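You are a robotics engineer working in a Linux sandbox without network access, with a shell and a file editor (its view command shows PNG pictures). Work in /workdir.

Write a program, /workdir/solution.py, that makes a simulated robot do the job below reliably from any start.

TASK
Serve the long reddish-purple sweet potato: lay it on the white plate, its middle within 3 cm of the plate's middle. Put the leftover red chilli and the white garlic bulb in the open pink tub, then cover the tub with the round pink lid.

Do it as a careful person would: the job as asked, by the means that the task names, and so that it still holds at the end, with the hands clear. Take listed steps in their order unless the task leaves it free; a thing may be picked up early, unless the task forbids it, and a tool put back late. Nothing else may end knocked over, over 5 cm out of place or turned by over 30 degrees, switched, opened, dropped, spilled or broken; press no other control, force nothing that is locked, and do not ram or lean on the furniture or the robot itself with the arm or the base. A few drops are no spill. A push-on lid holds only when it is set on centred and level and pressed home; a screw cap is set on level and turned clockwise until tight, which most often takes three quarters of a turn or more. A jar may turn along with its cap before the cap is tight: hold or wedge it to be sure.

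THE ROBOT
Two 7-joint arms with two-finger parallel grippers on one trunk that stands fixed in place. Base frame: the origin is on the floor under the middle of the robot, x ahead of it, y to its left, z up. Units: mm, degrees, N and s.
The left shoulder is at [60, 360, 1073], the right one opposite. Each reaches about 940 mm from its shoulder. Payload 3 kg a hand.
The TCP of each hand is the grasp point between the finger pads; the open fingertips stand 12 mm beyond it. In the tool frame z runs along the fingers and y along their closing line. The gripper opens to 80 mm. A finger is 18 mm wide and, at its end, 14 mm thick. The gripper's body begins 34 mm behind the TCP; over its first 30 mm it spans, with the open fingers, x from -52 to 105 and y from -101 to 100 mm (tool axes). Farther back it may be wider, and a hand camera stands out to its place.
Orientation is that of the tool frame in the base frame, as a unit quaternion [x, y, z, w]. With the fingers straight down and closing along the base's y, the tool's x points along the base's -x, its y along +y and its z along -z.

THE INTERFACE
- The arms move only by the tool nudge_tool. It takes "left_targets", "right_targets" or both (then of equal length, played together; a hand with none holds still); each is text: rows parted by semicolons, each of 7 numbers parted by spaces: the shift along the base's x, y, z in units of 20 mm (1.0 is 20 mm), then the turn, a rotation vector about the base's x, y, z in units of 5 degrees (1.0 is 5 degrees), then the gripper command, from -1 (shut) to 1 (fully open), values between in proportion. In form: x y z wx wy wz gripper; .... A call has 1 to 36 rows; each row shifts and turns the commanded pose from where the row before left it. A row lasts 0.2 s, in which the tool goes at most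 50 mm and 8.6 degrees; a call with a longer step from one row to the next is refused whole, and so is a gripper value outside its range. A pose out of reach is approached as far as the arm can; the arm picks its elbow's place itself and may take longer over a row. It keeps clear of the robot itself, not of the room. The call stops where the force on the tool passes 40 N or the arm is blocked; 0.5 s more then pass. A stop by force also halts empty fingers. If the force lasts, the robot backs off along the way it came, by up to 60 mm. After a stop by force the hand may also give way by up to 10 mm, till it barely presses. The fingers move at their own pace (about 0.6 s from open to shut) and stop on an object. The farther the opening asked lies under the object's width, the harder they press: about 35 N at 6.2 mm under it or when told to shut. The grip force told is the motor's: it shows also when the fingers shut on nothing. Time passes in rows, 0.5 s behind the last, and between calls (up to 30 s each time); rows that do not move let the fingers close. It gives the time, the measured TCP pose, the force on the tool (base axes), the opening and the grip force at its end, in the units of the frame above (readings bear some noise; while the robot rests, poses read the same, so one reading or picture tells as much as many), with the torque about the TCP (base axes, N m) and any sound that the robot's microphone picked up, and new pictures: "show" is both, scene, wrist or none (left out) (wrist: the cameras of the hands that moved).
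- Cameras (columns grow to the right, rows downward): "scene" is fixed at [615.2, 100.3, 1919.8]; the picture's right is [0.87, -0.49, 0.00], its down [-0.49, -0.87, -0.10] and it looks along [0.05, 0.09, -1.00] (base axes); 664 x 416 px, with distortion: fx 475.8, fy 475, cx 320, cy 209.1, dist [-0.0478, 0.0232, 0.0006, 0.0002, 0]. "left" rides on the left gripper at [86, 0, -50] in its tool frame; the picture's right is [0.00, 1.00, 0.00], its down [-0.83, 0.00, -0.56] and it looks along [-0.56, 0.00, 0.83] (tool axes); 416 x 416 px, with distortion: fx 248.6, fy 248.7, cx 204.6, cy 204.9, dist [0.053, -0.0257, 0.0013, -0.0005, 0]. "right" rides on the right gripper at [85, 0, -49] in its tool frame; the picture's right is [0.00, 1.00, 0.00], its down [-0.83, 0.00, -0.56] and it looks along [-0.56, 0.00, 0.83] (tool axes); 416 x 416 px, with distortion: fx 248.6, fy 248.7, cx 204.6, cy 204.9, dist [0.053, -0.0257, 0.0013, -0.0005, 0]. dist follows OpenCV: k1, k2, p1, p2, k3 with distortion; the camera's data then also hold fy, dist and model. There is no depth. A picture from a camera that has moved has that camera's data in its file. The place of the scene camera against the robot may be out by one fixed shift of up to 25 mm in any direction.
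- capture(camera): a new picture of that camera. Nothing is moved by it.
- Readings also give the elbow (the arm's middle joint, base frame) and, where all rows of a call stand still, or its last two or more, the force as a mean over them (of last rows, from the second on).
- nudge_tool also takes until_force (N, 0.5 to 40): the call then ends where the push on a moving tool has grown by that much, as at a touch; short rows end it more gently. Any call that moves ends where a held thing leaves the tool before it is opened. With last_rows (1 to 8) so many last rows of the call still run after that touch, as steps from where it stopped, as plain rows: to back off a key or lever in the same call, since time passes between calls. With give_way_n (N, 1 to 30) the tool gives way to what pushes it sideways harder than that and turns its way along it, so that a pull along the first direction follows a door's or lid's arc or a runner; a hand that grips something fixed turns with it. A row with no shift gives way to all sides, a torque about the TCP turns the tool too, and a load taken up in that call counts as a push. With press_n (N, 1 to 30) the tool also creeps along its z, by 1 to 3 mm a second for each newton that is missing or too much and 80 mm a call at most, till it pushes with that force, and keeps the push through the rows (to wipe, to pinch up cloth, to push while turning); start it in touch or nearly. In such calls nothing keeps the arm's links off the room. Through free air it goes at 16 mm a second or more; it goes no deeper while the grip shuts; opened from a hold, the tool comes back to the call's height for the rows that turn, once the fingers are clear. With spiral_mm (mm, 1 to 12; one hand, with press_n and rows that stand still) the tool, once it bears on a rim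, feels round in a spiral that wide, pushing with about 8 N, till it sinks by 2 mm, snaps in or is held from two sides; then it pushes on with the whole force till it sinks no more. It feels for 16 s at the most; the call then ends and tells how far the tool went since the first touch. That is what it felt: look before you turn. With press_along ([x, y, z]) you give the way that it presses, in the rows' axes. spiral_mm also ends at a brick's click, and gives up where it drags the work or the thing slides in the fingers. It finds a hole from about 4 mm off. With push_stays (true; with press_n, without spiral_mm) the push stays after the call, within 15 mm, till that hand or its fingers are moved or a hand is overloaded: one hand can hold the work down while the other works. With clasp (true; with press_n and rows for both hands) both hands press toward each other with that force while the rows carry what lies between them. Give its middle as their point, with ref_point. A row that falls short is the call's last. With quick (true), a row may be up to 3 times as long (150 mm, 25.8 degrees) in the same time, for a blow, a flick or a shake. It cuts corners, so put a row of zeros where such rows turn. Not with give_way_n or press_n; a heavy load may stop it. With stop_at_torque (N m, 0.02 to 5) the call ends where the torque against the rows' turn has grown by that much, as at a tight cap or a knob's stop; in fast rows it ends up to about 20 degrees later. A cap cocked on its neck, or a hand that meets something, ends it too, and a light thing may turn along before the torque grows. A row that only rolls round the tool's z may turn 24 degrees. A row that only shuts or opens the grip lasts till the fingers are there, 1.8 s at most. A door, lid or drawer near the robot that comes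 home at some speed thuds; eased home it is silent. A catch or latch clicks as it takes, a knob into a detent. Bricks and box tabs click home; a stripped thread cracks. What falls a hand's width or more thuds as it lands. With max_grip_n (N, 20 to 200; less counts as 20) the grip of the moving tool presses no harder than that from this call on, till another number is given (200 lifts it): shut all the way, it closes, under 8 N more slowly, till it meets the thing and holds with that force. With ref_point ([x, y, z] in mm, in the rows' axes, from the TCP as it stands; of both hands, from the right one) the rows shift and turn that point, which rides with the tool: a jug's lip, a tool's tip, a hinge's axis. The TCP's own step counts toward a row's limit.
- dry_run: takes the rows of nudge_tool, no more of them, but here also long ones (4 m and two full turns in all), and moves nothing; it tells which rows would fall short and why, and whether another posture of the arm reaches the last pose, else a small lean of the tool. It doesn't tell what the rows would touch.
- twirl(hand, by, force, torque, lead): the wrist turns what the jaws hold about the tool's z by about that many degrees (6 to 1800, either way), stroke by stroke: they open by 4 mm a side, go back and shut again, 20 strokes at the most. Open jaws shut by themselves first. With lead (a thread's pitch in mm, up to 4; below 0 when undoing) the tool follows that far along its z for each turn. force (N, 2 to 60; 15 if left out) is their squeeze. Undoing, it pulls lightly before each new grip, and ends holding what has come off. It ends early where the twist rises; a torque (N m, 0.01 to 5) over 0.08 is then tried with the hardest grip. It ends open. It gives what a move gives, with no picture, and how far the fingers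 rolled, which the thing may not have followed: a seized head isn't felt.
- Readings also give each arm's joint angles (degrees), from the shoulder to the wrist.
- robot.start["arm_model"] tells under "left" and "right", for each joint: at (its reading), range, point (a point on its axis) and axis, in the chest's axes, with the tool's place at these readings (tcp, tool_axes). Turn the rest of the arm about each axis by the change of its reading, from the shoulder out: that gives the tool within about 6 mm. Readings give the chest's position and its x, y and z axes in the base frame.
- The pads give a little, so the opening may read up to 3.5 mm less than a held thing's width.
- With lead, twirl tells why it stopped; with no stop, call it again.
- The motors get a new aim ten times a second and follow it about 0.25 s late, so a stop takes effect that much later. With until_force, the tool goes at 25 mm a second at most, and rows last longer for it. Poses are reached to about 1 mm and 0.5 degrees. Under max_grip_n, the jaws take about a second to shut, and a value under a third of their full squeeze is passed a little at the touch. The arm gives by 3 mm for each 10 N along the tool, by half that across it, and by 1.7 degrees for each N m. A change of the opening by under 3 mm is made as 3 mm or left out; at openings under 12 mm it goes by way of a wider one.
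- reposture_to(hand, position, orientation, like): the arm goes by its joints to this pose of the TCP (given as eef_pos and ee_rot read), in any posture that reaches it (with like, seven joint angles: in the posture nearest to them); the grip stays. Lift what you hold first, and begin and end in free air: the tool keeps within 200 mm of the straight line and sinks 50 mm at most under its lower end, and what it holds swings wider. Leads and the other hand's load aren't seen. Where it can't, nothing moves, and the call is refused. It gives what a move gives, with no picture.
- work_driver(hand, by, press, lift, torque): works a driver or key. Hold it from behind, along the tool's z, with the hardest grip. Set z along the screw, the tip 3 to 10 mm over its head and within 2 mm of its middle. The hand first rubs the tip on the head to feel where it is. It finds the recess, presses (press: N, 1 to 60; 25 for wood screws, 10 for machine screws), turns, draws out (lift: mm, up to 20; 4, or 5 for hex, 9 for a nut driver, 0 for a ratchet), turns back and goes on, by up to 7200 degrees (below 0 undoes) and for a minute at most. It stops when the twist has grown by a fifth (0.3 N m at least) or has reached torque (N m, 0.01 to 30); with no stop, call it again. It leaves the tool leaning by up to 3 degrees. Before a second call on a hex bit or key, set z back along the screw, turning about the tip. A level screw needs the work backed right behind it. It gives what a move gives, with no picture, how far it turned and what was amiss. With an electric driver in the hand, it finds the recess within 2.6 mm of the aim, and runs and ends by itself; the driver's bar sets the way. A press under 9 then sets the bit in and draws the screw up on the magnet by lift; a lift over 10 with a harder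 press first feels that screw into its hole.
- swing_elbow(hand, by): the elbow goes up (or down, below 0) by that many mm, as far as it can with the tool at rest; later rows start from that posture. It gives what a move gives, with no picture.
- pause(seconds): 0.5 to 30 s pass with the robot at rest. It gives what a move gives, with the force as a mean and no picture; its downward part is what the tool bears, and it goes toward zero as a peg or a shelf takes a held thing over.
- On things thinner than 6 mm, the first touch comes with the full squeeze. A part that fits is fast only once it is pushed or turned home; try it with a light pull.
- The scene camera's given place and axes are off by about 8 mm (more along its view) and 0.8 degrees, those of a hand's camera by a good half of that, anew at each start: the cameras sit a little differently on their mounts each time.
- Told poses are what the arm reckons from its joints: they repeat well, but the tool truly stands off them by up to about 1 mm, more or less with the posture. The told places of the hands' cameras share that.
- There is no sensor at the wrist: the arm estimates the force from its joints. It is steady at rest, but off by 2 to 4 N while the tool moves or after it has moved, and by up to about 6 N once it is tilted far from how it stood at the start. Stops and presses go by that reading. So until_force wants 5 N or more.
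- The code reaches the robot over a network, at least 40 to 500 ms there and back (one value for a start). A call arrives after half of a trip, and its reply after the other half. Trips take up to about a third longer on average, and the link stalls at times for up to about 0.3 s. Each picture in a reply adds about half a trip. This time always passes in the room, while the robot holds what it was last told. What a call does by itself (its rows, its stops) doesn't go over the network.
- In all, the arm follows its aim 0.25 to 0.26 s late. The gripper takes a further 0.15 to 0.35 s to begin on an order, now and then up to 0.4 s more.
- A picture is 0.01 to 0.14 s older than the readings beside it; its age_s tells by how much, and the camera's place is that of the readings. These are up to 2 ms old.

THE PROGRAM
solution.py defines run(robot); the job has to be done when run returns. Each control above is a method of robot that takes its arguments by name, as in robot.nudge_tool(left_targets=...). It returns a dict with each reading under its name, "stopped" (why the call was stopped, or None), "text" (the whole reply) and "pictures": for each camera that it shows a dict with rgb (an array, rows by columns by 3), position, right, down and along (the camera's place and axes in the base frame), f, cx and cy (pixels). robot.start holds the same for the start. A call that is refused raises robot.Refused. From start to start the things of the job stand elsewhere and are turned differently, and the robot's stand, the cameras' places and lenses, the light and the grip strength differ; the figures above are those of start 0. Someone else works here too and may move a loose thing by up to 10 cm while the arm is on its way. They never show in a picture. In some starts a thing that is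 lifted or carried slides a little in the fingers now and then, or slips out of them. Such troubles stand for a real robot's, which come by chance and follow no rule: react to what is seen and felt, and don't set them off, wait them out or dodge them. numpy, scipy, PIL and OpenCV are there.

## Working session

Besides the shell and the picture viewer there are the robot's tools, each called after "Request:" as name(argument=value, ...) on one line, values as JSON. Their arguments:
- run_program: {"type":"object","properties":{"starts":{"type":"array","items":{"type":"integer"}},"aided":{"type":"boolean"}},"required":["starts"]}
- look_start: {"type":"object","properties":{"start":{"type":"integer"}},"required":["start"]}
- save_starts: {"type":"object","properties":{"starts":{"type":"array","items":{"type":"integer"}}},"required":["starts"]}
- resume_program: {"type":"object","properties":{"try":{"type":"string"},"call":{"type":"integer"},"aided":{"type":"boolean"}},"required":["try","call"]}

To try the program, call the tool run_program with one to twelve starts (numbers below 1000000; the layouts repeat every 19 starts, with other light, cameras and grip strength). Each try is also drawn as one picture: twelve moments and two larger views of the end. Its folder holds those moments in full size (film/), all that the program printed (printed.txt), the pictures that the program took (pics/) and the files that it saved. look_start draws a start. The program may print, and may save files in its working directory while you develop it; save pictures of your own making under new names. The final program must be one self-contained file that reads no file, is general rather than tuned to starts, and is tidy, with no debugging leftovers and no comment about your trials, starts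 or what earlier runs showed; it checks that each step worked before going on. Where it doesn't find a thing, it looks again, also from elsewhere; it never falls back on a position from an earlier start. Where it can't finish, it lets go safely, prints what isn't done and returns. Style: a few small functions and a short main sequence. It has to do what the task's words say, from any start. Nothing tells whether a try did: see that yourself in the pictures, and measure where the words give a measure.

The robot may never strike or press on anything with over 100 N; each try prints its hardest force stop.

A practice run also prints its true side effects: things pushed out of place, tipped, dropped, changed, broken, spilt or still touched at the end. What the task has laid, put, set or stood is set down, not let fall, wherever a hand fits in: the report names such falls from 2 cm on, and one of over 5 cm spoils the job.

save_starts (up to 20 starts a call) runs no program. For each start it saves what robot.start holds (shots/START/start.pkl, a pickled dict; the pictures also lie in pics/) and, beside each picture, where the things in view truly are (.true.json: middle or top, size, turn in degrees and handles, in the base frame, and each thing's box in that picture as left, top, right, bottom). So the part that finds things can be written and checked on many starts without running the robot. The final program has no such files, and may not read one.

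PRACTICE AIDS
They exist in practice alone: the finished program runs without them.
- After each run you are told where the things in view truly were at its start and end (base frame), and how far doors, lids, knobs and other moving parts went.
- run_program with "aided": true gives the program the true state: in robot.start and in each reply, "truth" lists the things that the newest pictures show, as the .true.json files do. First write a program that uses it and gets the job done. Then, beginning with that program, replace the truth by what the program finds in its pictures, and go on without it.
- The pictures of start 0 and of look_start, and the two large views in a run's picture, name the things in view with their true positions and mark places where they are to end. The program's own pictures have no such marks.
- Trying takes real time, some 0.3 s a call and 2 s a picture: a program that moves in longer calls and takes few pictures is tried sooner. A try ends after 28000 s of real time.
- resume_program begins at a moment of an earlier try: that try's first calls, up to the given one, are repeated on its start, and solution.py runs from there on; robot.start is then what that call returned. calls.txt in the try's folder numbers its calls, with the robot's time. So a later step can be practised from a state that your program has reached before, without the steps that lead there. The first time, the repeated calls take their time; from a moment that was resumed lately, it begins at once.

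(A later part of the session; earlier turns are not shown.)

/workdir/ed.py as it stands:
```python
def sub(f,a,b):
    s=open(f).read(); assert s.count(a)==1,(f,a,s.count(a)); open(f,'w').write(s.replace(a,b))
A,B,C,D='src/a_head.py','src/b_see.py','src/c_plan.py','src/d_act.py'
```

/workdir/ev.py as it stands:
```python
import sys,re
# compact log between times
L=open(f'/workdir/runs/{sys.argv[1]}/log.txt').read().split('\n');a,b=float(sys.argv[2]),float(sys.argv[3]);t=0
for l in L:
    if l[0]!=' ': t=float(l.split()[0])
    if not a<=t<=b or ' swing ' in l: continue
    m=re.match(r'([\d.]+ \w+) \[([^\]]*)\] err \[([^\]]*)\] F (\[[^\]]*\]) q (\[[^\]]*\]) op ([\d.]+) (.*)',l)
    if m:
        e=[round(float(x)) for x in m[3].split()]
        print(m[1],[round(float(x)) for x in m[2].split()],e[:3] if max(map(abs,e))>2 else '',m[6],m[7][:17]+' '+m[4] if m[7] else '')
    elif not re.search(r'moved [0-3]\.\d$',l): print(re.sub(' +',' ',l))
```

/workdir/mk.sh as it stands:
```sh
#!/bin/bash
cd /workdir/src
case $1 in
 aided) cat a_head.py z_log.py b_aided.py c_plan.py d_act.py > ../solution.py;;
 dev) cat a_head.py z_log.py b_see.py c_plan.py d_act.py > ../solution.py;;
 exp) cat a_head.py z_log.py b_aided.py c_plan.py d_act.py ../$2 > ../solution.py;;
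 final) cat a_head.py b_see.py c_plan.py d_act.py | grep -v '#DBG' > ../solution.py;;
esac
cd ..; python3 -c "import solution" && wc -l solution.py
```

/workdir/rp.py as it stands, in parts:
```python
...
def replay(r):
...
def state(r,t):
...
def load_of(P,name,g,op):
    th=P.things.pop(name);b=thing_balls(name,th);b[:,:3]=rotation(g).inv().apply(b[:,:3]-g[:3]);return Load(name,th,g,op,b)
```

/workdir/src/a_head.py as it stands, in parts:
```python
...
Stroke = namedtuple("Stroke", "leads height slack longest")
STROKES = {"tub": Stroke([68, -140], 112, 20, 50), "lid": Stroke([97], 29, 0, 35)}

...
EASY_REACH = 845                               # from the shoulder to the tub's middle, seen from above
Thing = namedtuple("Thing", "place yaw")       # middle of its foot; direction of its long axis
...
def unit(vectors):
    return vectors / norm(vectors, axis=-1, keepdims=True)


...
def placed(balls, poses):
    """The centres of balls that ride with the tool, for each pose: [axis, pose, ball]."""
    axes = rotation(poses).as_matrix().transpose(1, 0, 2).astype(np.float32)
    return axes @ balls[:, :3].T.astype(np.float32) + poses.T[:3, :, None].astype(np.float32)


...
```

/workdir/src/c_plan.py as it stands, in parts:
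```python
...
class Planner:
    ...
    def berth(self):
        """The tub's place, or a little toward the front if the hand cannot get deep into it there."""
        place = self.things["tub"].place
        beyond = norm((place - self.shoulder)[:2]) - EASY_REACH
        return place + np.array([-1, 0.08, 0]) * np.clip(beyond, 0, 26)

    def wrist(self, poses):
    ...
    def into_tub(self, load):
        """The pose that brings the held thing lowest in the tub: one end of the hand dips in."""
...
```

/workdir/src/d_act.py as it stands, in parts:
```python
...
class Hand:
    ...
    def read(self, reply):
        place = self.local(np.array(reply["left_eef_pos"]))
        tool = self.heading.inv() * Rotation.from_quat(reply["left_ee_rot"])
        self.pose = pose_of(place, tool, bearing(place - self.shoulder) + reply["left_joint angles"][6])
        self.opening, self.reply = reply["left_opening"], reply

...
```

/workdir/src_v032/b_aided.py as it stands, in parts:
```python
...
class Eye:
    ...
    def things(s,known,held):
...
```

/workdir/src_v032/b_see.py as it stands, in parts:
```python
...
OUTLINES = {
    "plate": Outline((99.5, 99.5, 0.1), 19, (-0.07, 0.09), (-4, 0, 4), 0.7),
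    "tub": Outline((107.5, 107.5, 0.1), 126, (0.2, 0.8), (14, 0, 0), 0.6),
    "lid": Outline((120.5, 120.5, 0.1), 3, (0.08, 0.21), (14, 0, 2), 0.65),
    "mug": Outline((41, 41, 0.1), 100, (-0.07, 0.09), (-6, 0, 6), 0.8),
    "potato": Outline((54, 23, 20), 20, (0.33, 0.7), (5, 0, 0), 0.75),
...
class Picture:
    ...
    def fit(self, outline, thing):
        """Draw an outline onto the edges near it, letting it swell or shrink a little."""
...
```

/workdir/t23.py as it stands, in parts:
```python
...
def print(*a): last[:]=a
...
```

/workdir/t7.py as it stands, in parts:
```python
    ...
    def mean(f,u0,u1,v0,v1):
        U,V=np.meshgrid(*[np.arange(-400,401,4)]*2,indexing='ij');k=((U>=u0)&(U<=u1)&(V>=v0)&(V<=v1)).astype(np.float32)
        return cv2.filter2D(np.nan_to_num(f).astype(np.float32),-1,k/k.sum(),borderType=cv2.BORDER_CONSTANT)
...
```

Request:
run_program(starts=[57,79,104,102,63])

```text
start 57: the program ran to its end; ended at 261 s after 134 calls; force stops 0; side effects: chilli was let fall 4 cm into its place; garlic was let fall 3 cm into its place; picture: runs/035_start57/film.png
truly, at the start (base frame, mm): sweet potato middle [593.0, 380.0, 880.0], turned 1.0 degrees; plate middle [651.0, 63.0, 871.0], turned -97.0 degrees; chilli middle [578.0, 252.0, 867.0], turned 104.0 degrees; washing tub middle [880.0, 55.0, 923.0], turned -90.0 degrees; garlic middle [780.0, 385.0, 882.0], turned 17.0 degrees; tub lid middle [960.0, 265.0, 882.0], turned -90.0 degrees
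truly, at the end (base frame, mm): sweet potato middle [651.0, 61.0, 884.0], turned 14.0 degrees; plate middle [651.0, 63.0, 871.0], turned -97.0 degrees; washing tub middle [856.0, 45.0, 923.0], turned -90.0 degrees; tub lid middle [856.0, 46.0, 1008.0], turned -102.0 degrees; mug middle [750.0, 263.0, 910.0], turned 60.0 degrees; chopping board middle [925.0, -91.0, 1090.0], turned -180.0 degrees
truly, parts that move: right sink door turns from 0 (shut) to 95 (open) degrees: 0 at the start, 0 to 0 on the way, 0 at the end; corner cupboard door turns from 0 (shut) to 95 (open) degrees: 0 at the start, 0 to 0 on the way, 0 at the end
REL chilli z 72 short -0.2 low 9 mean 40
REL garlic z 62 short -1.0 low 36 mean 36

start 79: the program ran to its end; ended at 286 s after 123 calls; force stops 0; side effects: garlic was let fall 4 cm into its place; picture: runs/035_start79/film.png
truly, at the start (base frame, mm): sweet potato middle [642.0, 401.0, 880.0], turned 1.0 degrees; plate middle [639.0, 69.0, 871.0], turned 96.0 degrees; chilli middle [609.0, 280.0, 867.0], turned 104.0 degrees; washing tub middle [880.0, 55.0, 923.0], turned -90.0 degrees; garlic middle [824.0, 403.0, 882.0], turned 1.0 degrees; tub lid middle [960.0, 265.0, 882.0], turned -90.0 degrees
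truly, at the end (base frame, mm): sweet potato middle [638.0, 69.0, 884.0], turned 5.0 degrees; plate middle [639.0, 69.0, 871.0], turned 96.0 degrees; washing tub middle [852.0, 58.0, 923.0], turned -90.0 degrees; tub lid middle [854.0, 56.0, 1008.0], turned -102.0 degrees; mug middle [750.0, 263.0, 910.0], turned 60.0 degrees; chopping board middle [925.0, -91.0, 1090.0], turned -180.0 degrees
truly, parts that move: right sink door turns from 0 (shut) to 95 (open) degrees: 0 at the start, 0 to 0 on the way, 0 at the end; corner cupboard door turns from 0 (shut) to 95 (open) degrees: 0 at the start, 0 to 0 on the way, 0 at the end
REL chilli z 66 short 0.3 low 5 mean 34
REL garlic z 62 short 3.1 low 37 mean 37

start 104: the program ran to its end; ended at 269 s after 123 calls; force stops 0; side effects: chilli was let fall 3 cm into its place; garlic was let fall 3 cm into its place; picture: runs/035_start104/film.png
truly, at the start (base frame, mm): sweet potato middle [667.0, 403.0, 880.0], turned 1.0 degrees; plate middle [660.0, 80.0, 871.0], turned -90.0 degrees; chilli middle [583.0, 314.0, 867.0], turned 127.0 degrees; washing tub middle [880.0, 55.0, 923.0], turned -90.0 degrees; garlic middle [780.0, 384.0, 882.0], turned -163.0 degrees; tub lid middle [960.0, 265.0, 882.0], turned -90.0 degrees; sieve middle [926.0, 375.0, 1182.0], turned -90.0 degrees; mug middle [750.0, 263.0, 910.0], turned 60.0 degrees
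truly, at the end (base frame, mm): sweet potato middle [660.0, 80.0, 884.0], turned 13.0 degrees; plate middle [660.0, 80.0, 871.0], turned -90.0 degrees; washing tub middle [858.0, 56.0, 923.0], turned -92.0 degrees; tub lid middle [860.0, 55.0, 1008.0], turned -102.0 degrees; mug middle [750.0, 263.0, 910.0], turned 60.0 degrees; chopping board middle [925.0, -91.0, 1090.0], turned -180.0 degrees; sieve middle [926.0, 375.0, 1182.0], turned -90.0 degrees
truly, parts that move: right sink door turns from 0 (shut) to 95 (open) degrees: 0 at the start, 0 to 0 on the way, 0 at the end; corner cupboard door turns from 0 (shut) to 95 (open) degrees: 0 at the start, 0 to 0 on the way, 0 at the end
REL chilli z 66 short -0.1 low 4 mean 34
REL garlic z 61 short -0.5 low 36 mean 36

start 102: the program ran to its end; ended at 296 s after 130 calls; force stops 0; side effects: chilli was let fall 2 cm into its place; picture: runs/035_start102/film.png
truly, at the start (base frame, mm): sweet potato middle [704.0, 385.0, 880.0], turned 1.0 degrees; plate middle [660.0, 80.0, 871.0], turned -90.0 degrees; chilli middle [621.0, 251.0, 867.0], turned -99.0 degrees; washing tub middle [880.0, 55.0, 923.0], turned -90.0 degrees; garlic middle [825.0, 403.0, 882.0], turned 1.0 degrees; tub lid middle [960.0, 265.0, 882.0], turned -90.0 degrees; sieve middle [927.0, 375.0, 1182.0], turned -90.0 degrees; mug middle [750.0, 263.0, 910.0], turned 60.0 degrees
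truly, at the end (base frame, mm): sweet potato middle [660.0, 79.0, 884.0], turned 6.0 degrees; plate middle [660.0, 80.0, 871.0], turned -90.0 degrees; washing tub middle [857.0, 62.0, 923.0], turned -89.0 degrees; tub lid middle [856.0, 61.0, 1008.0], turned -101.0 degrees; mug middle [750.0, 263.0, 910.0], turned 60.0 degrees; chopping board middle [925.0, -91.0, 1090.0], turned 180.0 degrees; sieve middle [927.0, 375.0, 1182.0], turned -90.0 degrees
truly, parts that move: right sink door turns from 0 (shut) to 95 (open) degrees: 0 at the start, 0 to 0 on the way, 0 at the end; corner cupboard door turns from 0 (shut) to 95 (open) degrees: 0 at the start, 0 to 0 on the way, 0 at the end
unconfirmed tub
REL chilli z 64 short -1.1 low 4 mean 33
REL garlic z 60 short -0.7 low 35 mean 35

start 63: the program ran to its end; ended at 384 s after 174 calls; force stops 0; side effects: chilli was let fall 2 cm into its place; picture: runs/035_start63/film.png
truly, at the start (base frame, mm): sweet potato middle [552.0, 497.0, 880.0], turned 1.0 degrees; plate middle [560.0, 180.0, 871.0], turned -90.0 degrees; chilli middle [482.0, 438.0, 867.0], turned -177.0 degrees; washing tub middle [780.0, 155.0, 923.0], turned -90.0 degrees; garlic middle [693.0, 477.0, 882.0], turned -177.0 degrees; tub lid middle [860.0, 365.0, 882.0], turned -90.0 degrees; sieve middle [826.0, 475.0, 1182.0], turned -90.0 degrees; mug middle [650.0, 363.0, 910.0], turned 60.0 degrees
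truly, at the end (base frame, mm): sweet potato middle [561.0, 180.0, 884.0], turned 16.0 degrees; plate middle [560.0, 180.0, 871.0], turned -90.0 degrees; washing tub middle [786.0, 161.0, 923.0], turned -93.0 degrees; tub lid middle [785.0, 159.0, 1008.0], turned -125.0 degrees; mug middle [650.0, 363.0, 910.0], turned 60.0 degrees; fridge freezer door middle [508.0, -468.0, 1265.0], turned to 0.0 degrees (shut 0.0, open 112.0); chopping board middle [825.0, 9.0, 1090.0], turned 180.0 degrees
truly, parts that move: fridge freezer door turns from 0 (shut) to 112 (open) degrees: 0 at the start, 0 to 0 on the way, 0 at the end; right sink door turns from 0 (shut) to 95 (open) degrees: 0 at the start, 0 to 0 on the way, 0 at the end; corner cupboard door turns from 0 (shut) to 95 (open) degrees: 0 at the start, 0 to 0 on the way, 0 at the end
REL chilli z 63 short 0.2 low 6 mean 33
REL garlic z 56 short 1.7 low 31 mean 31
Trying again: the hand did not get where it was to go (stopped in row 7 (left hand): the held thing left the tool; the commanded pose is now the measured one).
Trying again: the hand did not get where it was to go (stopped in row 4 (left hand): the held thing left the tool; the commanded pose is now the measured one).
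```

```bash
cd /workdir && python3 ev.py 035_start63 205 345 | grep -v "ROUTE\|PIC" | cut -c1-110; python3 ev.py 035_start57 95 150 | grep -v "ROUTE\|PIC" | cut -c1-110
```

```text
205.5 move [351, 168, 202, 31, -8, 17]  41.5 
209.4 move [317, 174, 220, 32, -7, -52]  41.5 
213.2 move [281, 178, 236, 34, -6, -122]  41.5 
216.7 move [250, 182, 252, 35, -5, -184]  41.5 
219.4 grip [250, 182, 253, 35, -5, -184]  80.0 
 garlic [395.9 193.8 0. ] 0 moved 63.8
223.1 grip [250, 182, 253, 35, -5, -184]  48.0 
228.1 move [265, 226, 238, 33, 5, -108]  48.0 
232.0 move [298, 288, 208, 30, 14, -34]  48.0 
236.3 move [415, 370, 111, 24, 18, 38]  48.0 
238.7 move [417, 372, 112, 24, 18, 38]  48.0 
242.4 move [417, 372, 41, 24, 18, 38]  48.0 
244.1 grip [417, 372, 41, 24, 18, 37]  22.9 
245.5 move [421, 380, 61, 24, 18, 38]  22.9 
250.9 move [336, 407, 192, 39, 25, 25] [3, 46, -17] 0.0 stopped in row 7  [-0.9, 0.8, -0.1]
255.7 move [290, 399, 217, 38, 18, -42]  0.0 
259.2 move [256, 395, 242, 35, 12, -104]  0.0 
262.8 move [252, 399, 251, 34, 6, -165]  0.0 
265.7 grip [252, 399, 251, 34, 6, -165]  79.7 
 garlic [396.8 178.3 0. ] 0 moved 15.5
 lid [353.9 396.9 0. ] 0 moved 20.9
270.6 grip [252, 399, 251, 34, 6, -165]  47.7 
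275.6 move [257, 422, 205, 34, -4, -89]  47.7 
279.8 move [353, 397, 112, 30, -14, -28]  47.7 
282.2 move [355, 395, 111, 30, -14, -28]  47.7 
286.0 move [355, 396, 41, 30, -14, -29]  47.7 
287.9 grip [354, 396, 41, 30, -14, -29]  22.9 
289.6 move [376, 397, 60, 30, -14, -29]  0.0 stopped in row 4  [-1.9, -1.5, 1.4]
291.8 move [376, 396, 120, 30, -14, -29]  0.0 
297.2 move [189, 367, 255, 33, -6, -81]  0.0 
301.6 move [268, 388, 243, 39, 6, -166]  0.0 
305.0 grip [268, 388, 243, 39, 6, -165]  80.0 
 lid [372.8 399. 0. ] 0 moved 4.2
309.7 grip [268, 388, 243, 39, 6, -165]  48.0 
314.2 move [255, 381, 233, 39, 8, -99]  48.0 
317.7 move [286, 367, 200, 33, 7, -39]  48.0 
321.3 move [374, 399, 111, 26, 8, 21]  48.0 
323.7 move [372, 399, 111, 26, 8, 21]  48.0 
327.2 move [374, 400, 41, 26, 8, 21]  48.0 
328.9 grip [374, 399, 41, 26, 7, 21]  22.9 
330.5 move [380, 402, 61, 26, 7, 21]  22.9 
95.3 move [254, 183, 249, 34, -7, -186]  0.0 
98.1 grip [254, 183, 249, 34, -7, -186]  80.0 
 tub [313.9 178.6 0. ] 0 moved 31.8
103.3 grip [254, 183, 249, 34, -7, -186]  0.5 
105.1 move [316, 318, 181, 13, 0, -180]  0.5 
106.8 move [317, 318, 182, 13, 0, -180]  0.5 
110.2 move [317, 318, 112, 13, 0, -180]  0.5 
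112.4 move [316, 280, 112, 13, 0, -180]  0.5 
113.1 move [316, 292, 112, 13, 0, -180]  0.5 
114.7 move [317, 292, 182, 13, 0, -180]  0.5 
116.3 move [234, 204, 252, 33, -8, -188]  0.5 
119.1 grip [233, 204, 252, 33, -8, -188]  80.0 
 tub [314.5 151.9 0. ] 0 moved 26.7
123.2 grip [233, 204, 252, 33, -8, -188]  40.0 
125.7 move [127, 293, 163, 19, -15, -129]  40.0 
129.1 move [32, 373, 85, 6, -21, -75]  40.0 
130.9 move [33, 374, 85, 5, -21, -76]  40.0 
134.5 move [33, 373, 15, 6, -21, -76]  40.0 
136.6 grip [33, 373, 15, 6, -21, -76]  13.8 
138.0 move [50, 373, 35, 6, -21, -76]  13.8 
144.9 move [180, 226, 165, 16, -26, -137]  13.8 
148.4 move [321, 111, 208, 19, -31, -198]  13.8 
```

```bash
cd /workdir && python3 ev.py 035_start57 76 96 | grep -v "ROUTE\|PIC" | cut -c1-110; cat > t78.py <<'E'
exec(open('rp.py').read())
exec(open('src/a_head.py').read().split('"""',2)[2].split('class Trouble')[0])
for r in ('035_start57','035_start79','035_start102'):
    P,poses=state(r,0)
    k=[i for i,p in enumerate(poses) if 9<p[2]<20 and p[1][2]<25 and p[1][0]<300 and poses[i-1][2]>30][0]
    kg=[i for i,p in enumerate(poses) if 48<p[2]<52 and p[1][2]<25 and poses[i-1][2]>65][0]
    for name,k in (('chilli',k),('garlic',kg)):
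      o=[]
      for xy in ((314,152),(313,161),(315,167),(318,173),(315,178)):
        P,_=state(r,poses[k][0]);L=load_of(P,name,poses[k][1],poses[k][2]);L.balls[:,1]=0
        P.things['tub']=Thing(np.array([*xy,0.]),0)
        p=P.into_tub(L);w=placed(L.balls,p[None])[:,0].T
        o.append(f"{xy} z {p[2]:.0f} mid {w[:,2].mean()-4-L.balls[0,3]:.0f}")
      print(r,name,' | '.join(o),flush=True)
E
time python3 t78.py
```

```text
80.0 grip [33, 201, 256, 32, -11, -194]  0.0 
83.1 move [272, 166, 183, 7, -3, -181]  0.0 
85.6 move [270, 165, 181, 7, -3, -181]  0.0 
89.0 move [270, 164, 111, 7, -3, -181]  0.0 
91.5 move [225, 169, 112, 7, -3, -181]  0.0 
92.3 move [237, 168, 112, 7, -3, -181]  0.0 
93.9 move [237, 168, 182, 7, -3, -181]  0.0 
95.3 move [254, 183, 249, 34, -7, -186]  0.0 
035_start57 chilli (314, 152) z 73 mid 39 | (313, 161) z 65 mid 34 | (315, 167) z 65 mid 34 | (318, 173) z 65 mid 34 | (315, 178) z 64 mid 33
035_start57 garlic (314, 152) z 63 mid 36 | (313, 161) z 61 mid 34 | (315, 167) z 60 mid 34 | (318, 173) z 61 mid 34 | (315, 178) z 59 mid 32
035_start79 chilli (314, 152) z 69 mid 37 | (313, 161) z 66 mid 34 | (315, 167) z 66 mid 34 | (318, 173) z 66 mid 35 | (315, 178) z 64 mid 33
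035_start79 garlic (314, 152) z 61 mid 36 | (313, 161) z 59 mid 34 | (315, 167) z 59 mid 34 | (318, 173) z 59 mid 34 | (315, 178) z 56 mid 31
035_start102 chilli (314, 152) z 66 mid 34 | (313, 161) z 65 mid 33 | (315, 167) z 66 mid 35 | (318, 173) z 67 mid 35 | (315, 178) z 63 mid 33
035_start102 garlic (314, 152) z 64 mid 39 | (313, 161) z 60 mid 34 | (315, 167) z 60 mid 34 | (318, 173) z 60 mid 35 | (315, 178) z 58 mid 33
real	0m56.854s
user	0m49.829s
sys	0m6.853s
```

```bash
cd /workdir && cat > e79.py <<'E'
exec(open('ed.py').read())
sub(C,'''        """The tub's place, or a little toward the front if the hand cannot get deep into it there."""
        place = self.things["tub"].place
        beyond = norm((place - self.shoulder)[:2]) - EASY_REACH
        return place + np.array([-1, 0.08, 0]) * np.clip(beyond, 0, 26)
''','''        """The tub's place, or one a little nearer if the hand cannot get deep into it there."""
        way = (self.shoulder - self.things["tub"].place) * [1, 1, 0]
        return self.things["tub"].place + unit(way) * np.clip(norm(way) - EASY_REACH, 0, 26)
''')
sub(A,'[68, -140]','[68, -146]')
E
python3 e79.py && ./mk.sh dev
```

```text
1075 solution.py
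```

Request:
run_program(starts=[114,115,116,117,121,123,132,122])

```text
start 114: the program ran to its end; ended at 351 s after 156 calls; force stops 0; side effects: chilli was let fall 4 cm into its place; garlic was let fall 3 cm into its place; picture: runs/036_start114/film.png
truly, at the start (base frame, mm): sweet potato middle [593.0, 379.0, 880.0], turned 1.0 degrees; plate middle [651.0, 63.0, 871.0], turned -97.0 degrees; chilli middle [579.0, 252.0, 867.0], turned 104.0 degrees; washing tub middle [880.0, 55.0, 923.0], turned -90.0 degrees; garlic middle [780.0, 385.0, 882.0], turned 17.0 degrees; tub lid middle [960.0, 265.0, 882.0], turned -90.0 degrees; mug middle [750.0, 263.0, 910.0], turned 60.0 degrees; sieve middle [927.0, 375.0, 1182.0], turned -90.0 degrees
truly, at the end (base frame, mm): sweet potato middle [648.0, 63.0, 884.0], turned 11.0 degrees; plate middle [651.0, 63.0, 871.0], turned -97.0 degrees; washing tub middle [857.0, 60.0, 923.0], turned -88.0 degrees; tub lid middle [857.0, 59.0, 1008.0], turned -102.0 degrees; mug middle [750.0, 263.0, 910.0], turned 60.0 degrees; chopping board middle [925.0, -91.0, 1090.0], turned 180.0 degrees
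truly, parts that move: right sink door turns from 0 (shut) to 95 (open) degrees: 0 at the start, 0 to 0 on the way, 0 at the end; corner cupboard door turns from 0 (shut) to 95 (open) degrees: 0 at the start, 0 to 0 on the way, 0 at the end
unconfirmed plate
REL chilli z 64 short -1.4 low 3 mean 32
REL garlic z 60 short 0.4 low 35 mean 35

start 115: the program ran to its end; ended at 292 s after 142 calls; force stops 0; side effects: chilli was let fall 4 cm into its place; picture: runs/036_start115/film.png
truly, at the start (base frame, mm): sweet potato middle [636.0, 387.0, 880.0], turned 1.0 degrees; plate middle [660.0, 80.0, 871.0], turned -90.0 degrees; chilli middle [589.0, 257.0, 867.0], turned 63.0 degrees; washing tub middle [880.0, 55.0, 923.0], turned -90.0 degrees; garlic middle [783.0, 396.0, 882.0], turned -133.0 degrees; tub lid middle [960.0, 265.0, 882.0], turned -90.0 degrees
truly, at the end (base frame, mm): sweet potato middle [659.0, 81.0, 884.0], turned 15.0 degrees; plate middle [660.0, 80.0, 871.0], turned -90.0 degrees; washing tub middle [852.0, 67.0, 923.0], turned -91.0 degrees; tub lid middle [855.0, 65.0, 1008.0], turned -98.0 degrees; mug middle [750.0, 263.0, 910.0], turned 60.0 degrees; chopping board middle [925.0, -91.0, 1090.0], turned -180.0 degrees; sieve middle [926.0, 375.0, 1182.0], turned -90.0 degrees
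truly, parts that move: right sink door turns from 0 (shut) to 95 (open) degrees: 0 at the start, 0 to 0 on the way, 0 at the end; corner cupboard door turns from 0 (shut) to 95 (open) degrees: 0 at the start, 0 to 0 on the way, 0 at the end
REL chilli z 63 short 0.5 low 7 mean 32
REL garlic z 58 short -0.2 low 33 mean 33

start 116: the program ran to its end; ended at 390 s after 153 calls; force stops 0; side effects: chilli was let fall 3 cm into its place; garlic was let fall 2 cm into its place; picture: runs/036_start116/film.png
truly, at the start (base frame, mm): sweet potato middle [685.0, 401.0, 880.0], turned 1.0 degrees; plate middle [660.0, 80.0, 871.0], turned -90.0 degrees; chilli middle [593.0, 244.0, 867.0], turned 5.0 degrees; washing tub middle [880.0, 55.0, 923.0], turned -90.0 degrees; garlic middle [825.0, 403.0, 882.0], turned 1.0 degrees; tub lid middle [960.0, 265.0, 882.0], turned -90.0 degrees
truly, at the end (base frame, mm): sweet potato middle [660.0, 81.0, 884.0], turned 19.0 degrees; plate middle [660.0, 80.0, 871.0], turned -90.0 degrees; washing tub middle [854.0, 73.0, 923.0], turned -93.0 degrees; tub lid middle [855.0, 73.0, 1008.0], turned -101.0 degrees; mug middle [750.0, 263.0, 910.0], turned 60.0 degrees; chopping board middle [925.0, -91.0, 1090.0], turned 180.0 degrees; sieve middle [927.0, 375.0, 1182.0], turned -90.0 degrees
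truly, parts that move: right sink door turns from 0 (shut) to 95 (open) degrees: 0 at the start, 0 to 0 on the way, 0 at the end; corner cupboard door turns from 0 (shut) to 95 (open) degrees: 0 at the start, 0 to 0 on the way, 0 at the end
REL chilli z 63 short -0.0 low 7 mean 32
REL garlic z 58 short 2.9 low 33 mean 33
Trying again: the hand did not get where it was to go (stopped in row 4 (left hand): the held thing left the tool; the commanded pose is now the measured one).

start 117: the program ran to its end; ended at 318 s after 140 calls; force stops 0; side effects: chilli was let fall 3 cm into its place; garlic was let fall 3 cm into its place; picture: runs/036_start117/film.png
truly, at the start (base frame, mm): sweet potato middle [642.0, 401.0, 880.0], turned 1.0 degrees; plate middle [639.0, 69.0, 871.0], turned 96.0 degrees; chilli middle [609.0, 280.0, 867.0], turned 104.0 degrees; washing tub middle [880.0, 55.0, 923.0], turned -90.0 degrees; garlic middle [824.0, 403.0, 882.0], turned 1.0 degrees; tub lid middle [960.0, 265.0, 882.0], turned -90.0 degrees
truly, at the end (base frame, mm): sweet potato middle [639.0, 72.0, 884.0], turned 1.0 degrees; plate middle [639.0, 69.0, 871.0], turned 96.0 degrees; washing tub middle [858.0, 73.0, 923.0], turned -89.0 degrees; tub lid middle [860.0, 74.0, 1008.0], turned -97.0 degrees; mug middle [750.0, 263.0, 910.0], turned 60.0 degrees; chopping board middle [925.0, -91.0, 1090.0], turned -180.0 degrees
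truly, parts that move: right sink door turns from 0 (shut) to 95 (open) degrees: 0 at the start, 0 to 0 on the way, 0 at the end; corner cupboard door turns from 0 (shut) to 95 (open) degrees: 0 at the start, 0 to 0 on the way, 0 at the end
REL chilli z 64 short 0.8 low 7 mean 34
REL garlic z 60 short 1.2 low 34 mean 34

start 121: the program ran to its end; ended at 339 s after 155 calls; force stops 0; side effects: none; picture: runs/036_start121/film.png
truly, at the start (base frame, mm): sweet potato middle [704.0, 386.0, 880.0], turned 1.0 degrees; plate middle [660.0, 80.0, 871.0], turned -90.0 degrees; chilli middle [621.0, 251.0, 867.0], turned -99.0 degrees; washing tub middle [880.0, 55.0, 923.0], turned -90.0 degrees; garlic middle [824.0, 403.0, 882.0], turned 1.0 degrees; tub lid middle [960.0, 265.0, 882.0], turned -90.0 degrees
truly, at the end (base frame, mm): sweet potato middle [657.0, 81.0, 884.0], turned 6.0 degrees; plate middle [660.0, 80.0, 871.0], turned -90.0 degrees; washing tub middle [857.0, 72.0, 923.0], turned -92.0 degrees; tub lid middle [859.0, 70.0, 1008.0], turned -99.0 degrees; mug middle [750.0, 263.0, 910.0], turned 60.0 degrees; chopping board middle [925.0, -91.0, 1090.0], turned -180.0 degrees; sieve middle [926.0, 375.0, 1182.0], turned -90.0 degrees
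truly, parts that move: right sink door turns from 0 (shut) to 95 (open) degrees: 0 at the start, 0 to 0 on the way, 0 at the end; corner cupboard door turns from 0 (shut) to 95 (open) degrees: 0 at the start, 0 to 0 on the way, 0 at the end
REL chilli z 64 short 1.0 low 6 mean 32
REL garlic z 58 short 0.1 low 33 mean 33
unconfirmed lid

start 123: the program ran to its end; ended at 315 s after 148 calls; force stops 0; side effects: chilli was let fall 4 cm into its place; garlic was let fall 3 cm into its place; picture: runs/036_start123/film.png
truly, at the start (base frame, mm): sweet potato middle [667.0, 403.0, 880.0], turned 1.0 degrees; plate middle [660.0, 80.0, 871.0], turned -90.0 degrees; chilli middle [583.0, 314.0, 867.0], turned 127.0 degrees; washing tub middle [880.0, 55.0, 923.0], turned -90.0 degrees; garlic middle [780.0, 384.0, 882.0], turned -163.0 degrees; tub lid middle [960.0, 265.0, 882.0], turned -90.0 degrees
truly, at the end (base frame, mm): sweet potato middle [660.0, 81.0, 884.0], turned 16.0 degrees; plate middle [660.0, 80.0, 871.0], turned -90.0 degrees; washing tub middle [850.0, 70.0, 923.0], turned -94.0 degrees; tub lid middle [852.0, 70.0, 1008.0], turned -98.0 degrees; mug middle [750.0, 263.0, 910.0], turned 60.0 degrees; chopping board middle [925.0, -91.0, 1090.0], turned -180.0 degrees; sieve middle [926.0, 375.0, 1182.0], turned -90.0 degrees
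truly, parts that move: right sink door turns from 0 (shut) to 95 (open) degrees: 0 at the start, 0 to 0 on the way, 0 at the end; corner cupboard door turns from 0 (shut) to 95 (open) degrees: 0 at the start, 0 to 0 on the way, 0 at the end
Trying again: the fingers did not close on the chilli.
REL chilli z 63 short -0.4 low 5 mean 32
REL garlic z 61 short 2.0 low 36 mean 36

start 132: the program ran to its end; ended at 328 s after 148 calls; force stops 0; side effects: chilli was let fall 4 cm into its place; picture: runs/036_start132/film.png
truly, at the start (base frame, mm): sweet potato middle [684.0, 388.0, 880.0], turned 1.0 degrees; plate middle [660.0, 80.0, 871.0], turned -90.0 degrees; chilli middle [610.0, 294.0, 867.0], turned 78.0 degrees; washing tub middle [880.0, 55.0, 923.0], turned -90.0 degrees; garlic middle [825.0, 403.0, 882.0], turned 1.0 degrees; tub lid middle [960.0, 265.0, 882.0], turned -90.0 degrees; sieve middle [927.0, 375.0, 1182.0], turned -90.0 degrees; mug middle [750.0, 263.0, 910.0], turned 60.0 degrees
truly, at the end (base frame, mm): sweet potato middle [659.0, 80.0, 884.0], turned 16.0 degrees; plate middle [660.0, 80.0, 871.0], turned -90.0 degrees; washing tub middle [851.0, 65.0, 923.0], turned -93.0 degrees; tub lid middle [850.0, 66.0, 1008.0], turned -115.0 degrees; mug middle [750.0, 263.0, 910.0], turned 60.0 degrees; chopping board middle [925.0, -91.0, 1090.0], turned 180.0 degrees; sieve middle [927.0, 375.0, 1182.0], turned -90.0 degrees
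truly, parts that move: right sink door turns from 0 (shut) to 95 (open) degrees: 0 at the start, 0 to 0 on the way, 0 at the end; corner cupboard door turns from 0 (shut) to 95 (open) degrees: 0 at the start, 0 to 0 on the way, 0 at the end
REL chilli z 64 short -0.4 low 4 mean 33
REL garlic z 60 short 0.5 low 35 mean 35
Trying again: the hand did not get where it was to go (stopped in row 5 (left hand): the held thing left the tool; the commanded pose is now the measured one).

start 122: the program ran to its end; ended at 385 s after 182 calls; force stops 0; side effects: chilli was let fall 2 cm into its place; picture: runs/036_start122/film.png
truly, at the start (base frame, mm): sweet potato middle [178.0, 743.0, 880.0], turned 46.0 degrees; plate middle [375.0, 488.0, 871.0], turned -45.0 degrees; chilli middle [190.0, 626.0, 867.0], turned -27.0 degrees; washing tub middle [548.0, 626.0, 923.0], turned -45.0 degrees; garlic middle [263.0, 833.0, 882.0], turned 46.0 degrees; tub lid middle [456.0, 831.0, 882.0], turned -45.0 degrees; sieve middle [355.0, 885.0, 1182.0], turned -45.0 degrees; fridge freezer door middle [796.0, -7.0, 1265.0], turned to 0.0 degrees (shut 0.0, open 112.0); paper cup stack middle [260.0, 1076.0, 1318.0], turned -92.0 degrees; mug middle [309.0, 681.0, 910.0], turned 105.0 degrees
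truly, at the end (base frame, mm): sweet potato middle [378.0, 489.0, 884.0], turned 0.0 degrees; plate middle [375.0, 488.0, 871.0], turned -45.0 degrees; washing tub middle [548.0, 628.0, 923.0], turned -45.0 degrees; tub lid middle [547.0, 628.0, 1008.0], turned -69.0 degrees; mug middle [309.0, 681.0, 910.0], turned 105.0 degrees; chopping board middle [683.0, 554.0, 1090.0], turned -135.0 degrees; sieve middle [355.0, 885.0, 1182.0], turned -45.0 degrees
truly, parts that move: fridge freezer door turns from 0 (shut) to 112 (open) degrees: 0 at the start, 0 to 0 on the way, 0 at the end; right sink door turns from 0 (shut) to 95 (open) degrees: 0 at the start, 0 to 0 on the way, 0 at the end; corner cupboard door turns from 0 (shut) to 95 (open) degrees: 0 at the start, 0 to 0 on the way, 0 at the end
Trying again: the hand does not get down into the tub.
Trying again: the hand does not get down into the tub.
Trying again: the hand does not get down into the tub.
Trying again: the hand does not get down into the tub.
REL chilli z 71 short 8.0 low 12 mean 40
REL garlic z 55 short 0.4 low 30 mean 30
```

```bash
cd /workdir && grep -v " swing \|ROUTE\|PIC" runs/036_start122/log.txt | awk '{t=($1+0>0)?$1+0:t} t>108 && t<265' | sed -E 's/ err \[[^]]*\]//; s/\(left hand\).*//; s/ +/ /g' | grep -v "moved [0-2]\.[0-9]$" | cut -c1-175
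```

```text
111.0 move [ 75.8 439.5 86.2 4. -24.6 -76.8] F [-1.2, 0.6, 0.1] q [ -56. -29. -26. 166. 13. 52. -119.] op 40.0 
 chilli [ 81.6 421.6 0. ] 107 moved 4.9
113.4 move [ 74.2 443.6 86.3 4. -24.5 -76.8] F [-0.3, -0.7, -0.7] q [ -70. -27. -12. 165. 20. 54. -126.] op 40.0 
117.0 move [ 74. 443.6 15.9 3.9 -24.4 -76.8] F [-1.5, 0.1, 0.0] q [ -64. -14. -16. 167. 29. 41. -136.] op 40.0 
120.2 grip [ 74. 443.6 15.8 3.9 -24.4 -76.8] F [-1.5, 0.2, 0.1] q [ -64. -14. -16. 167. 29. 41. -136.] op 13.4 
122.3 move [ 73.4 443.6 35.5 3.9 -24.4 -76.8] F [-1.3, -0.3, -0.2] q [ -65. -18. -15. 167. 26. 44. -132.] op 13.4 
128.2 move [ 115.6 340.2 135.8 3.7 -24.5 -128.6] F [-1.7, 0.5, -0.8] q [ -52. -36. -9. 165. 24. 56. -158.] op 13.1 
131.6 move [ 230.8 233.8 202.2 19.6 -5.6 -182.8] F [-3.4, 0.5, -1.1] q [ -39. -28. 5. 155. 8. 33. -178.] op 13.1 
134.9 move [ 379.4 169.9 198.1 29.7 6.3 -222.7] F [-3.8, -0.8, -1.6] q [ -48. -1. 18. 130. -31. 26. -183.] op 13.1 
137.0 move [ 380.7 169.3 198.5 30. 6. -222.9] F [-2.2, -0.2, 0.8] q [ -48. -1. 18. 130. -31. 26. -183.] op 13.1 
143.1 move [ 380.5 168.4 76.9 30.2 6.3 -223.1] F [-1.7, 0.2, 0.3] q [ -44. 13. 11. 130. -60. 16. -156.] op 13.1 stopped in row 27 
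144.3 move [ 380.5 168.8 76.2 29.7 6.5 -223.2] F [-0.5, -0.9, 1.3] q [ -44. 13. 11. 130. -59. 16. -158.] op 13.1 stopped in row 3 
147.6 move [ 379.7 169.8 197.9 29.6 6.5 -222.7] F [-0.7, -2.6, -0.6] q [ -46. -1. 16. 130. -31. 26. -183.] op 13.1 
151.5 move [ 255.8 178. 246.3 34.1 -5.1 -183.5] F [0.2, 0.9, 0.3] q [ -37. -28. 10. 154. -2. 19. -164.] op 13.1 
158.7 move [ 378.4 170.9 197.7 29.3 7.4 -220.2] F [-2.1, -0.4, 0.3] q [ -46. -1. 17. 130. -32. 27. -180.] op 13.1 
160.7 move [ 378.3 171.6 198. 29.5 7.8 -220.4] F [-2.9, 0.5, -0.7] q [ -46. -1. 17. 130. -33. 28. -179.] op 13.1 
166.7 move [ 378.4 171.6 75.5 29.1 8.1 -220. ] F [-0.5, 0.2, -1.7] q [ -44. 13. 11. 130. -59. 18. -155.] op 13.1 stopped in row 27 
167.9 move [ 377.7 170.9 74.9 29.2 8.2 -220. ] F [-2.8, 0.7, 1.3] q [ -43. 13. 11. 130. -59. 18. -154.] op 13.1 stopped in row 3 
171.3 move [ 377.8 171.1 198.1 29.7 7.2 -220.4] F [0.6, -0.5, -0.2] q [ -45. -1. 15. 130. -32. 27. -180.] op 13.1 
175.3 move [ 252.7 178.2 249. 33.8 -5.9 -184.9] F [-2.3, 0.4, -0.9] q [ -36. -29. 9. 155. -1. 20. -166.] op 13.1 
181.9 move [ 376.3 176.9 197.4 28.3 10.9 -213.2] F [-0.9, -0.2, 0.6] q [ -46. -1. 17. 129. -35. 31. -171.] op 13.1 
183.9 move [ 376. 176.7 197.7 28.5 11.1 -213.8] F [-0.4, 0.3, 0.3] q [ -46. -1. 17. 129. -36. 31. -171.] op 13.1 
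190.0 move [ 375.5 176.1 75.1 28.3 10.9 -213.2] F [-1.3, -1.4, 1.9] q [ -44. 13. 12. 130. -60. 22. -148.] op 13.1 stopped in row 27 
191.1 move [ 376.2 176.4 74. 28.4 11. -213.2] F [-1.4, -1.2, 1.6] q [ -44. 13. 12. 130. -60. 22. -148.] op 13.1 stopped in row 2 
194.4 move [ 375.5 176.4 197.4 28.3 10.9 -213.2] F [-1.7, 0.8, -1.9] q [ -45. -1. 15. 129. -35. 31. -170.] op 13.1 
198.2 move [ 250. 176.5 250.8 34.7 -5. -185.2] F [-0.9, 2.0, 0.7] q [ -35. -30. 8. 155. -5. 20. -163.] op 13.1 
204.9 move [ 376.1 174.7 198.3 28.8 9.2 -216.8] F [-2.2, -0.9, 1.4] q [ -41. -1. 11. 130. -33. 29. -175.] op 13.1 
206.9 move [ 376. 174.9 197.8 28.9 9.2 -217.5] F [-1.2, -0.9, 0.7] q [ -41. -1. 11. 130. -34. 29. -176.] op 13.1 
213.0 move [ 376.4 174.2 74.8 28.8 9.6 -216.8] F [-1.5, 2.9, -0.6] q [ -38. 12. 6. 130. -58. 19. -152.] op 12.9 stopped in row 27 
214.1 move [ 376.1 174.2 73.7 28.7 9.6 -216.9] F [-1.2, 0.1, -0.8] q [ -38. 13. 6. 130. -58. 19. -152.] op 12.9 stopped in row 2 
217.3 move [ 375.6 174.2 197.3 28.7 9.6 -216.9] F [-1.1, -0.7, -1.7] q [ -39. -1. 10. 130. -34. 30. -175.] op 12.9 
221.4 move [ 247.4 184.1 245.2 35.5 -7.2 -185.3] F [-1.3, 0.5, 0.6] q [ -30. -30. 2. 157. -8. 17. -162.] op 12.9 
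228.1 move [ 376.7 173. 197. 29.3 6.2 -222.9] F [-0.5, 1.3, -0.8] q [ -36. -1. 6. 131. -30. 26. -184.] op 12.7 
230.1 move [ 377.7 172.6 198.3 29.5 6.3 -222.7] F [-0.9, 0.0, -0.3] q [ -36. -1. 6. 131. -30. 26. -184.] op 12.7 
236.2 move [ 377.2 171.4 75. 29.6 6.8 -222.7] F [-1.2, -0.6, 1.3] q [ -34. 12. 0. 131. -56. 15. -159.] op 12.7 stopped in row 27 
237.4 move [ 377.3 172.1 72.1 29.9 7. -222.6] F [-1.3, -0.3, 0.7] q [ -33. 13. -0. 131. -58. 14. -157.] op 12.8 stopped in row 3 
238.7 move [ 377.7 171.9 70.9 29.5 6.5 -222.6] F [-0.2, 0.0, -1.3] q [ -34. 13. 0. 131. -57. 14. -158.] op 12.8 stopped in row 3 
 REL
240.2 grip [ 377.8 173. 70.5 29.4 6.3 -222. ] F [0.2, -0.3, -0.6] q [ -34. 13. 0. 131. -56. 14. -158.] op 20.8 
244.6 grip [ 377.8 173. 70.6 29.4 6.3 -222. ] F [0.2, -0.4, -0.6] q [ -34. 13. 0. 131. -56. 14. -158.] op 5.1 
247.9 move [ 376.3 171.8 198.4 29.5 6.4 -222.7] F [-1.8, 0.4, 0.2] q [ -36. -1. 5. 131. -31. 26. -183.] op 5.1 
249.8 move [ 249.8 180.1 248.4 34.8 -4.9 -183. ] F [-1.4, -0.3, 0.6] q [ -31. -30. 3. 155. -11. 20. -157.] op 5.1 
252.8 grip [ 250. 179. 248.6 34.7 -4.8 -183.3] F [-1.6, 0.4, 1.5] q [ -31. -29. 3. 155. -11. 20. -157.] op 80.0 
 tub [334.7 168.1 0. ] 0 moved 7.2
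 chilli [377.5 201.3 0. ] 116 moved 56.2
256.1 grip [ 250. 178.9 248.6 34.7 -4.8 -183.3] F [-1.6, 0.4, 1.5] q [ -31. -29. 3. 155. -11. 20. -157.] op 72.0 
261.4 move [ 281.8 505.9 91.3 -0.1 -0.1 -156.3] F [-2.1, 1.9, 1.5] q [ -36. 5. -31. 133. 3. 43. -180.] op 72.0 
263.4 move [ 283. 506.8 91.7 0. 0. -156.3] F [-2.0, 0.8, 0.2] q [ -36. 5. -31. 133. 3. 43. -180.] op 72.0 
```

```bash
cd /workdir && grep "   tub" runs/036_start122/log.txt | tr -s ' ' | tr '\n' ';'; echo; grep "   tub" runs/033_start103/log.txt | tr -s ' ' | tr '\n' ';'; echo; grep -B2 " REL" runs/033_start103/log.txt | cut -c1-170; ls runs/036_start122/film; ls runs/036_start122/pics | grep left.png | tr '\n' ' '; grep -n capture runs/036_start122/calls.txt | sed -n 9,16p
```

```text
 tub [341.2 158.5 0. ] 0 moved 0.0; tub [340.5 158.5 0. ] -0 moved 0.7; tub [338.8 158.8 0. ] 0 moved 1.7; tub [338.5 159.1 0. ] 0 moved 0.5; tub [338.1 159.9 0. ] 0 moved 0.9; tub [337.8 161.5 0. ] 0 moved 1.6; tub [334.7 168.1 0. ] 0 moved 7.2; tub [335.1 173.2 0. ] -0 moved 5.1; tub [339.8 161.1 0. ] 0 moved 12.9;
 tub [338.7 159.1 0. ] 0 moved 0.0; tub [338. 159.1 0. ] 0 moved 0.7; tub [338.3 159.6 0. ] -0 moved 0.6; tub [337.8 159.2 0. ] 0 moved 0.6; tub [337.5 162.3 0. ] -0 moved 3.1; tub [337.3 162.3 0. ] 0 moved 0.2; tub [338.6 162.9 0. ] 0 moved 1.5;
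143.6 move [ 375.6  170.5   62.8   28.8    5.9 -224.6] err [-0.4  0.2  2.1 -0.2 -0.  -0.1] F [1.2, 0.0, 0.8] q [ -35.   14.    1.  131.  -56.   14. -161.] op 13.2 stopped
144.5 move [ 376.5  169.6   62.    29.     6.2 -224.6] err [ 0.6 -0.7  1.3 -0.   0.3 -0.1] F [-0.1, 0.1, 2.9] q [ -34.   14.    1.  130.  -57.   14. -160.] op 13.2 
 REL
--
205.6 move [ 366.   199.    56.2   25.2   18.9 -221.8] err [ 0.9 -0.5  3.6  0.3  0.3  0.4] F [1.8, -1.1, -1.9] q [ -36.   14.    5.  130.  -60.   29. -157.] op 49.7 stopp
206.7 move [ 364.7  199.    55.9   24.8   18.7 -222.5] err [-0.4 -0.5  3.3 -0.1  0.1 -0.3] F [0.9, 0.5, 0.5] q [ -36.   14.    5.  130.  -60.   29. -158.] op 49.7 stopped
 REL
00_0s.png
01_26s.png
02_51s.png
03_77s.png
04_93s.png
05_117s.png
06_143s.png
07_182s.png
08_217s.png
09_277s.png
10_325s.png
11_385s.png
000_left.png 007_left.png 013_left.png 019_left.png 023_left.png 033_left.png 043_left.png 060_left.png 068_left.png 082_left.png 091_left.png 095_left.png 103_left.png 107_left.png 115_left.png 119_left.png 127_left.png 131_left.png 143_left.png 148_left.png 158_left.png 169_left.png 174_left.png 184_left.png 193_left.png 215_left.png 218_left.png 47:47 98.7 s capture
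53:53 112.4 s capture
64:64 136.0 s capture
71:71 152.6 s capture
74:74 159.8 s capture
81:81 176.4 s capture
84:84 183.0 s capture
91:91 199.2 s capture
```

```bash
cd /workdir && cat > t80.py <<'E'
exec(open('rp.py').read())
from PIL import Image
ps=replay('036_start122');ims=[]
for P in ps[10:14]+ps[19:21]:
    th=Thing(np.array([338.,160,0]),0)
    s=P.fit(OUTLINES['tub'],th);print(P.file[-12:],P.pose.round(),s.found,s.shown,s.thing.place)
im=Image.open('runs/036_start122/film/06_143s.png');print(im.size)
im.crop((200,60,560,330)).resize((832,624),Image.LANCZOS).save('/tmp/a.png')
E
python3 t80.py; python3 - <<'E'
from PIL import Image
W=Image.new('RGB',(1248,832));W.paste(Image.open('/workdir/runs/036_start122/film/06_143s.png').convert('RGB').resize((832,521)),(0,0))
W.paste(Image.open('/workdir/runs/036_start122/pics/082_left.png'),(832,0));W.paste(Image.open('/workdir/runs/036_start122/pics/143_left.png'),(832,416));W.save('/tmp/m.png')
E
```

```text
082_left.png [ 380.  170.  197.   30.    6. -223.] 0.24444444444444444 0.3111111111111111 [338.3 159.4   0. ]
091_left.png [ 256.  178.  247.   34.   -5. -184.] 0.8 0.8444444444444444 [338.8 158.8   0. ]
095_left.png [ 378.  171.  198.   29.    7. -220.] 0.24444444444444444 0.3111111111111111 [338.2 159.4   0. ]
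103_left.png [ 253.  178.  249.   34.   -6. -185.] 0.8333333333333334 0.8666666666666667 [338.6 159.1   0. ]
143_left.png [ 250.  179.  249.   35.   -5. -183.] 1.0 1.0 [334.7 168.1   0. ]
148_left.png [ 282.  506.   90.    0.    0. -156.] 0.0 0.0 [338. 160.   0.]
(640, 400)
```

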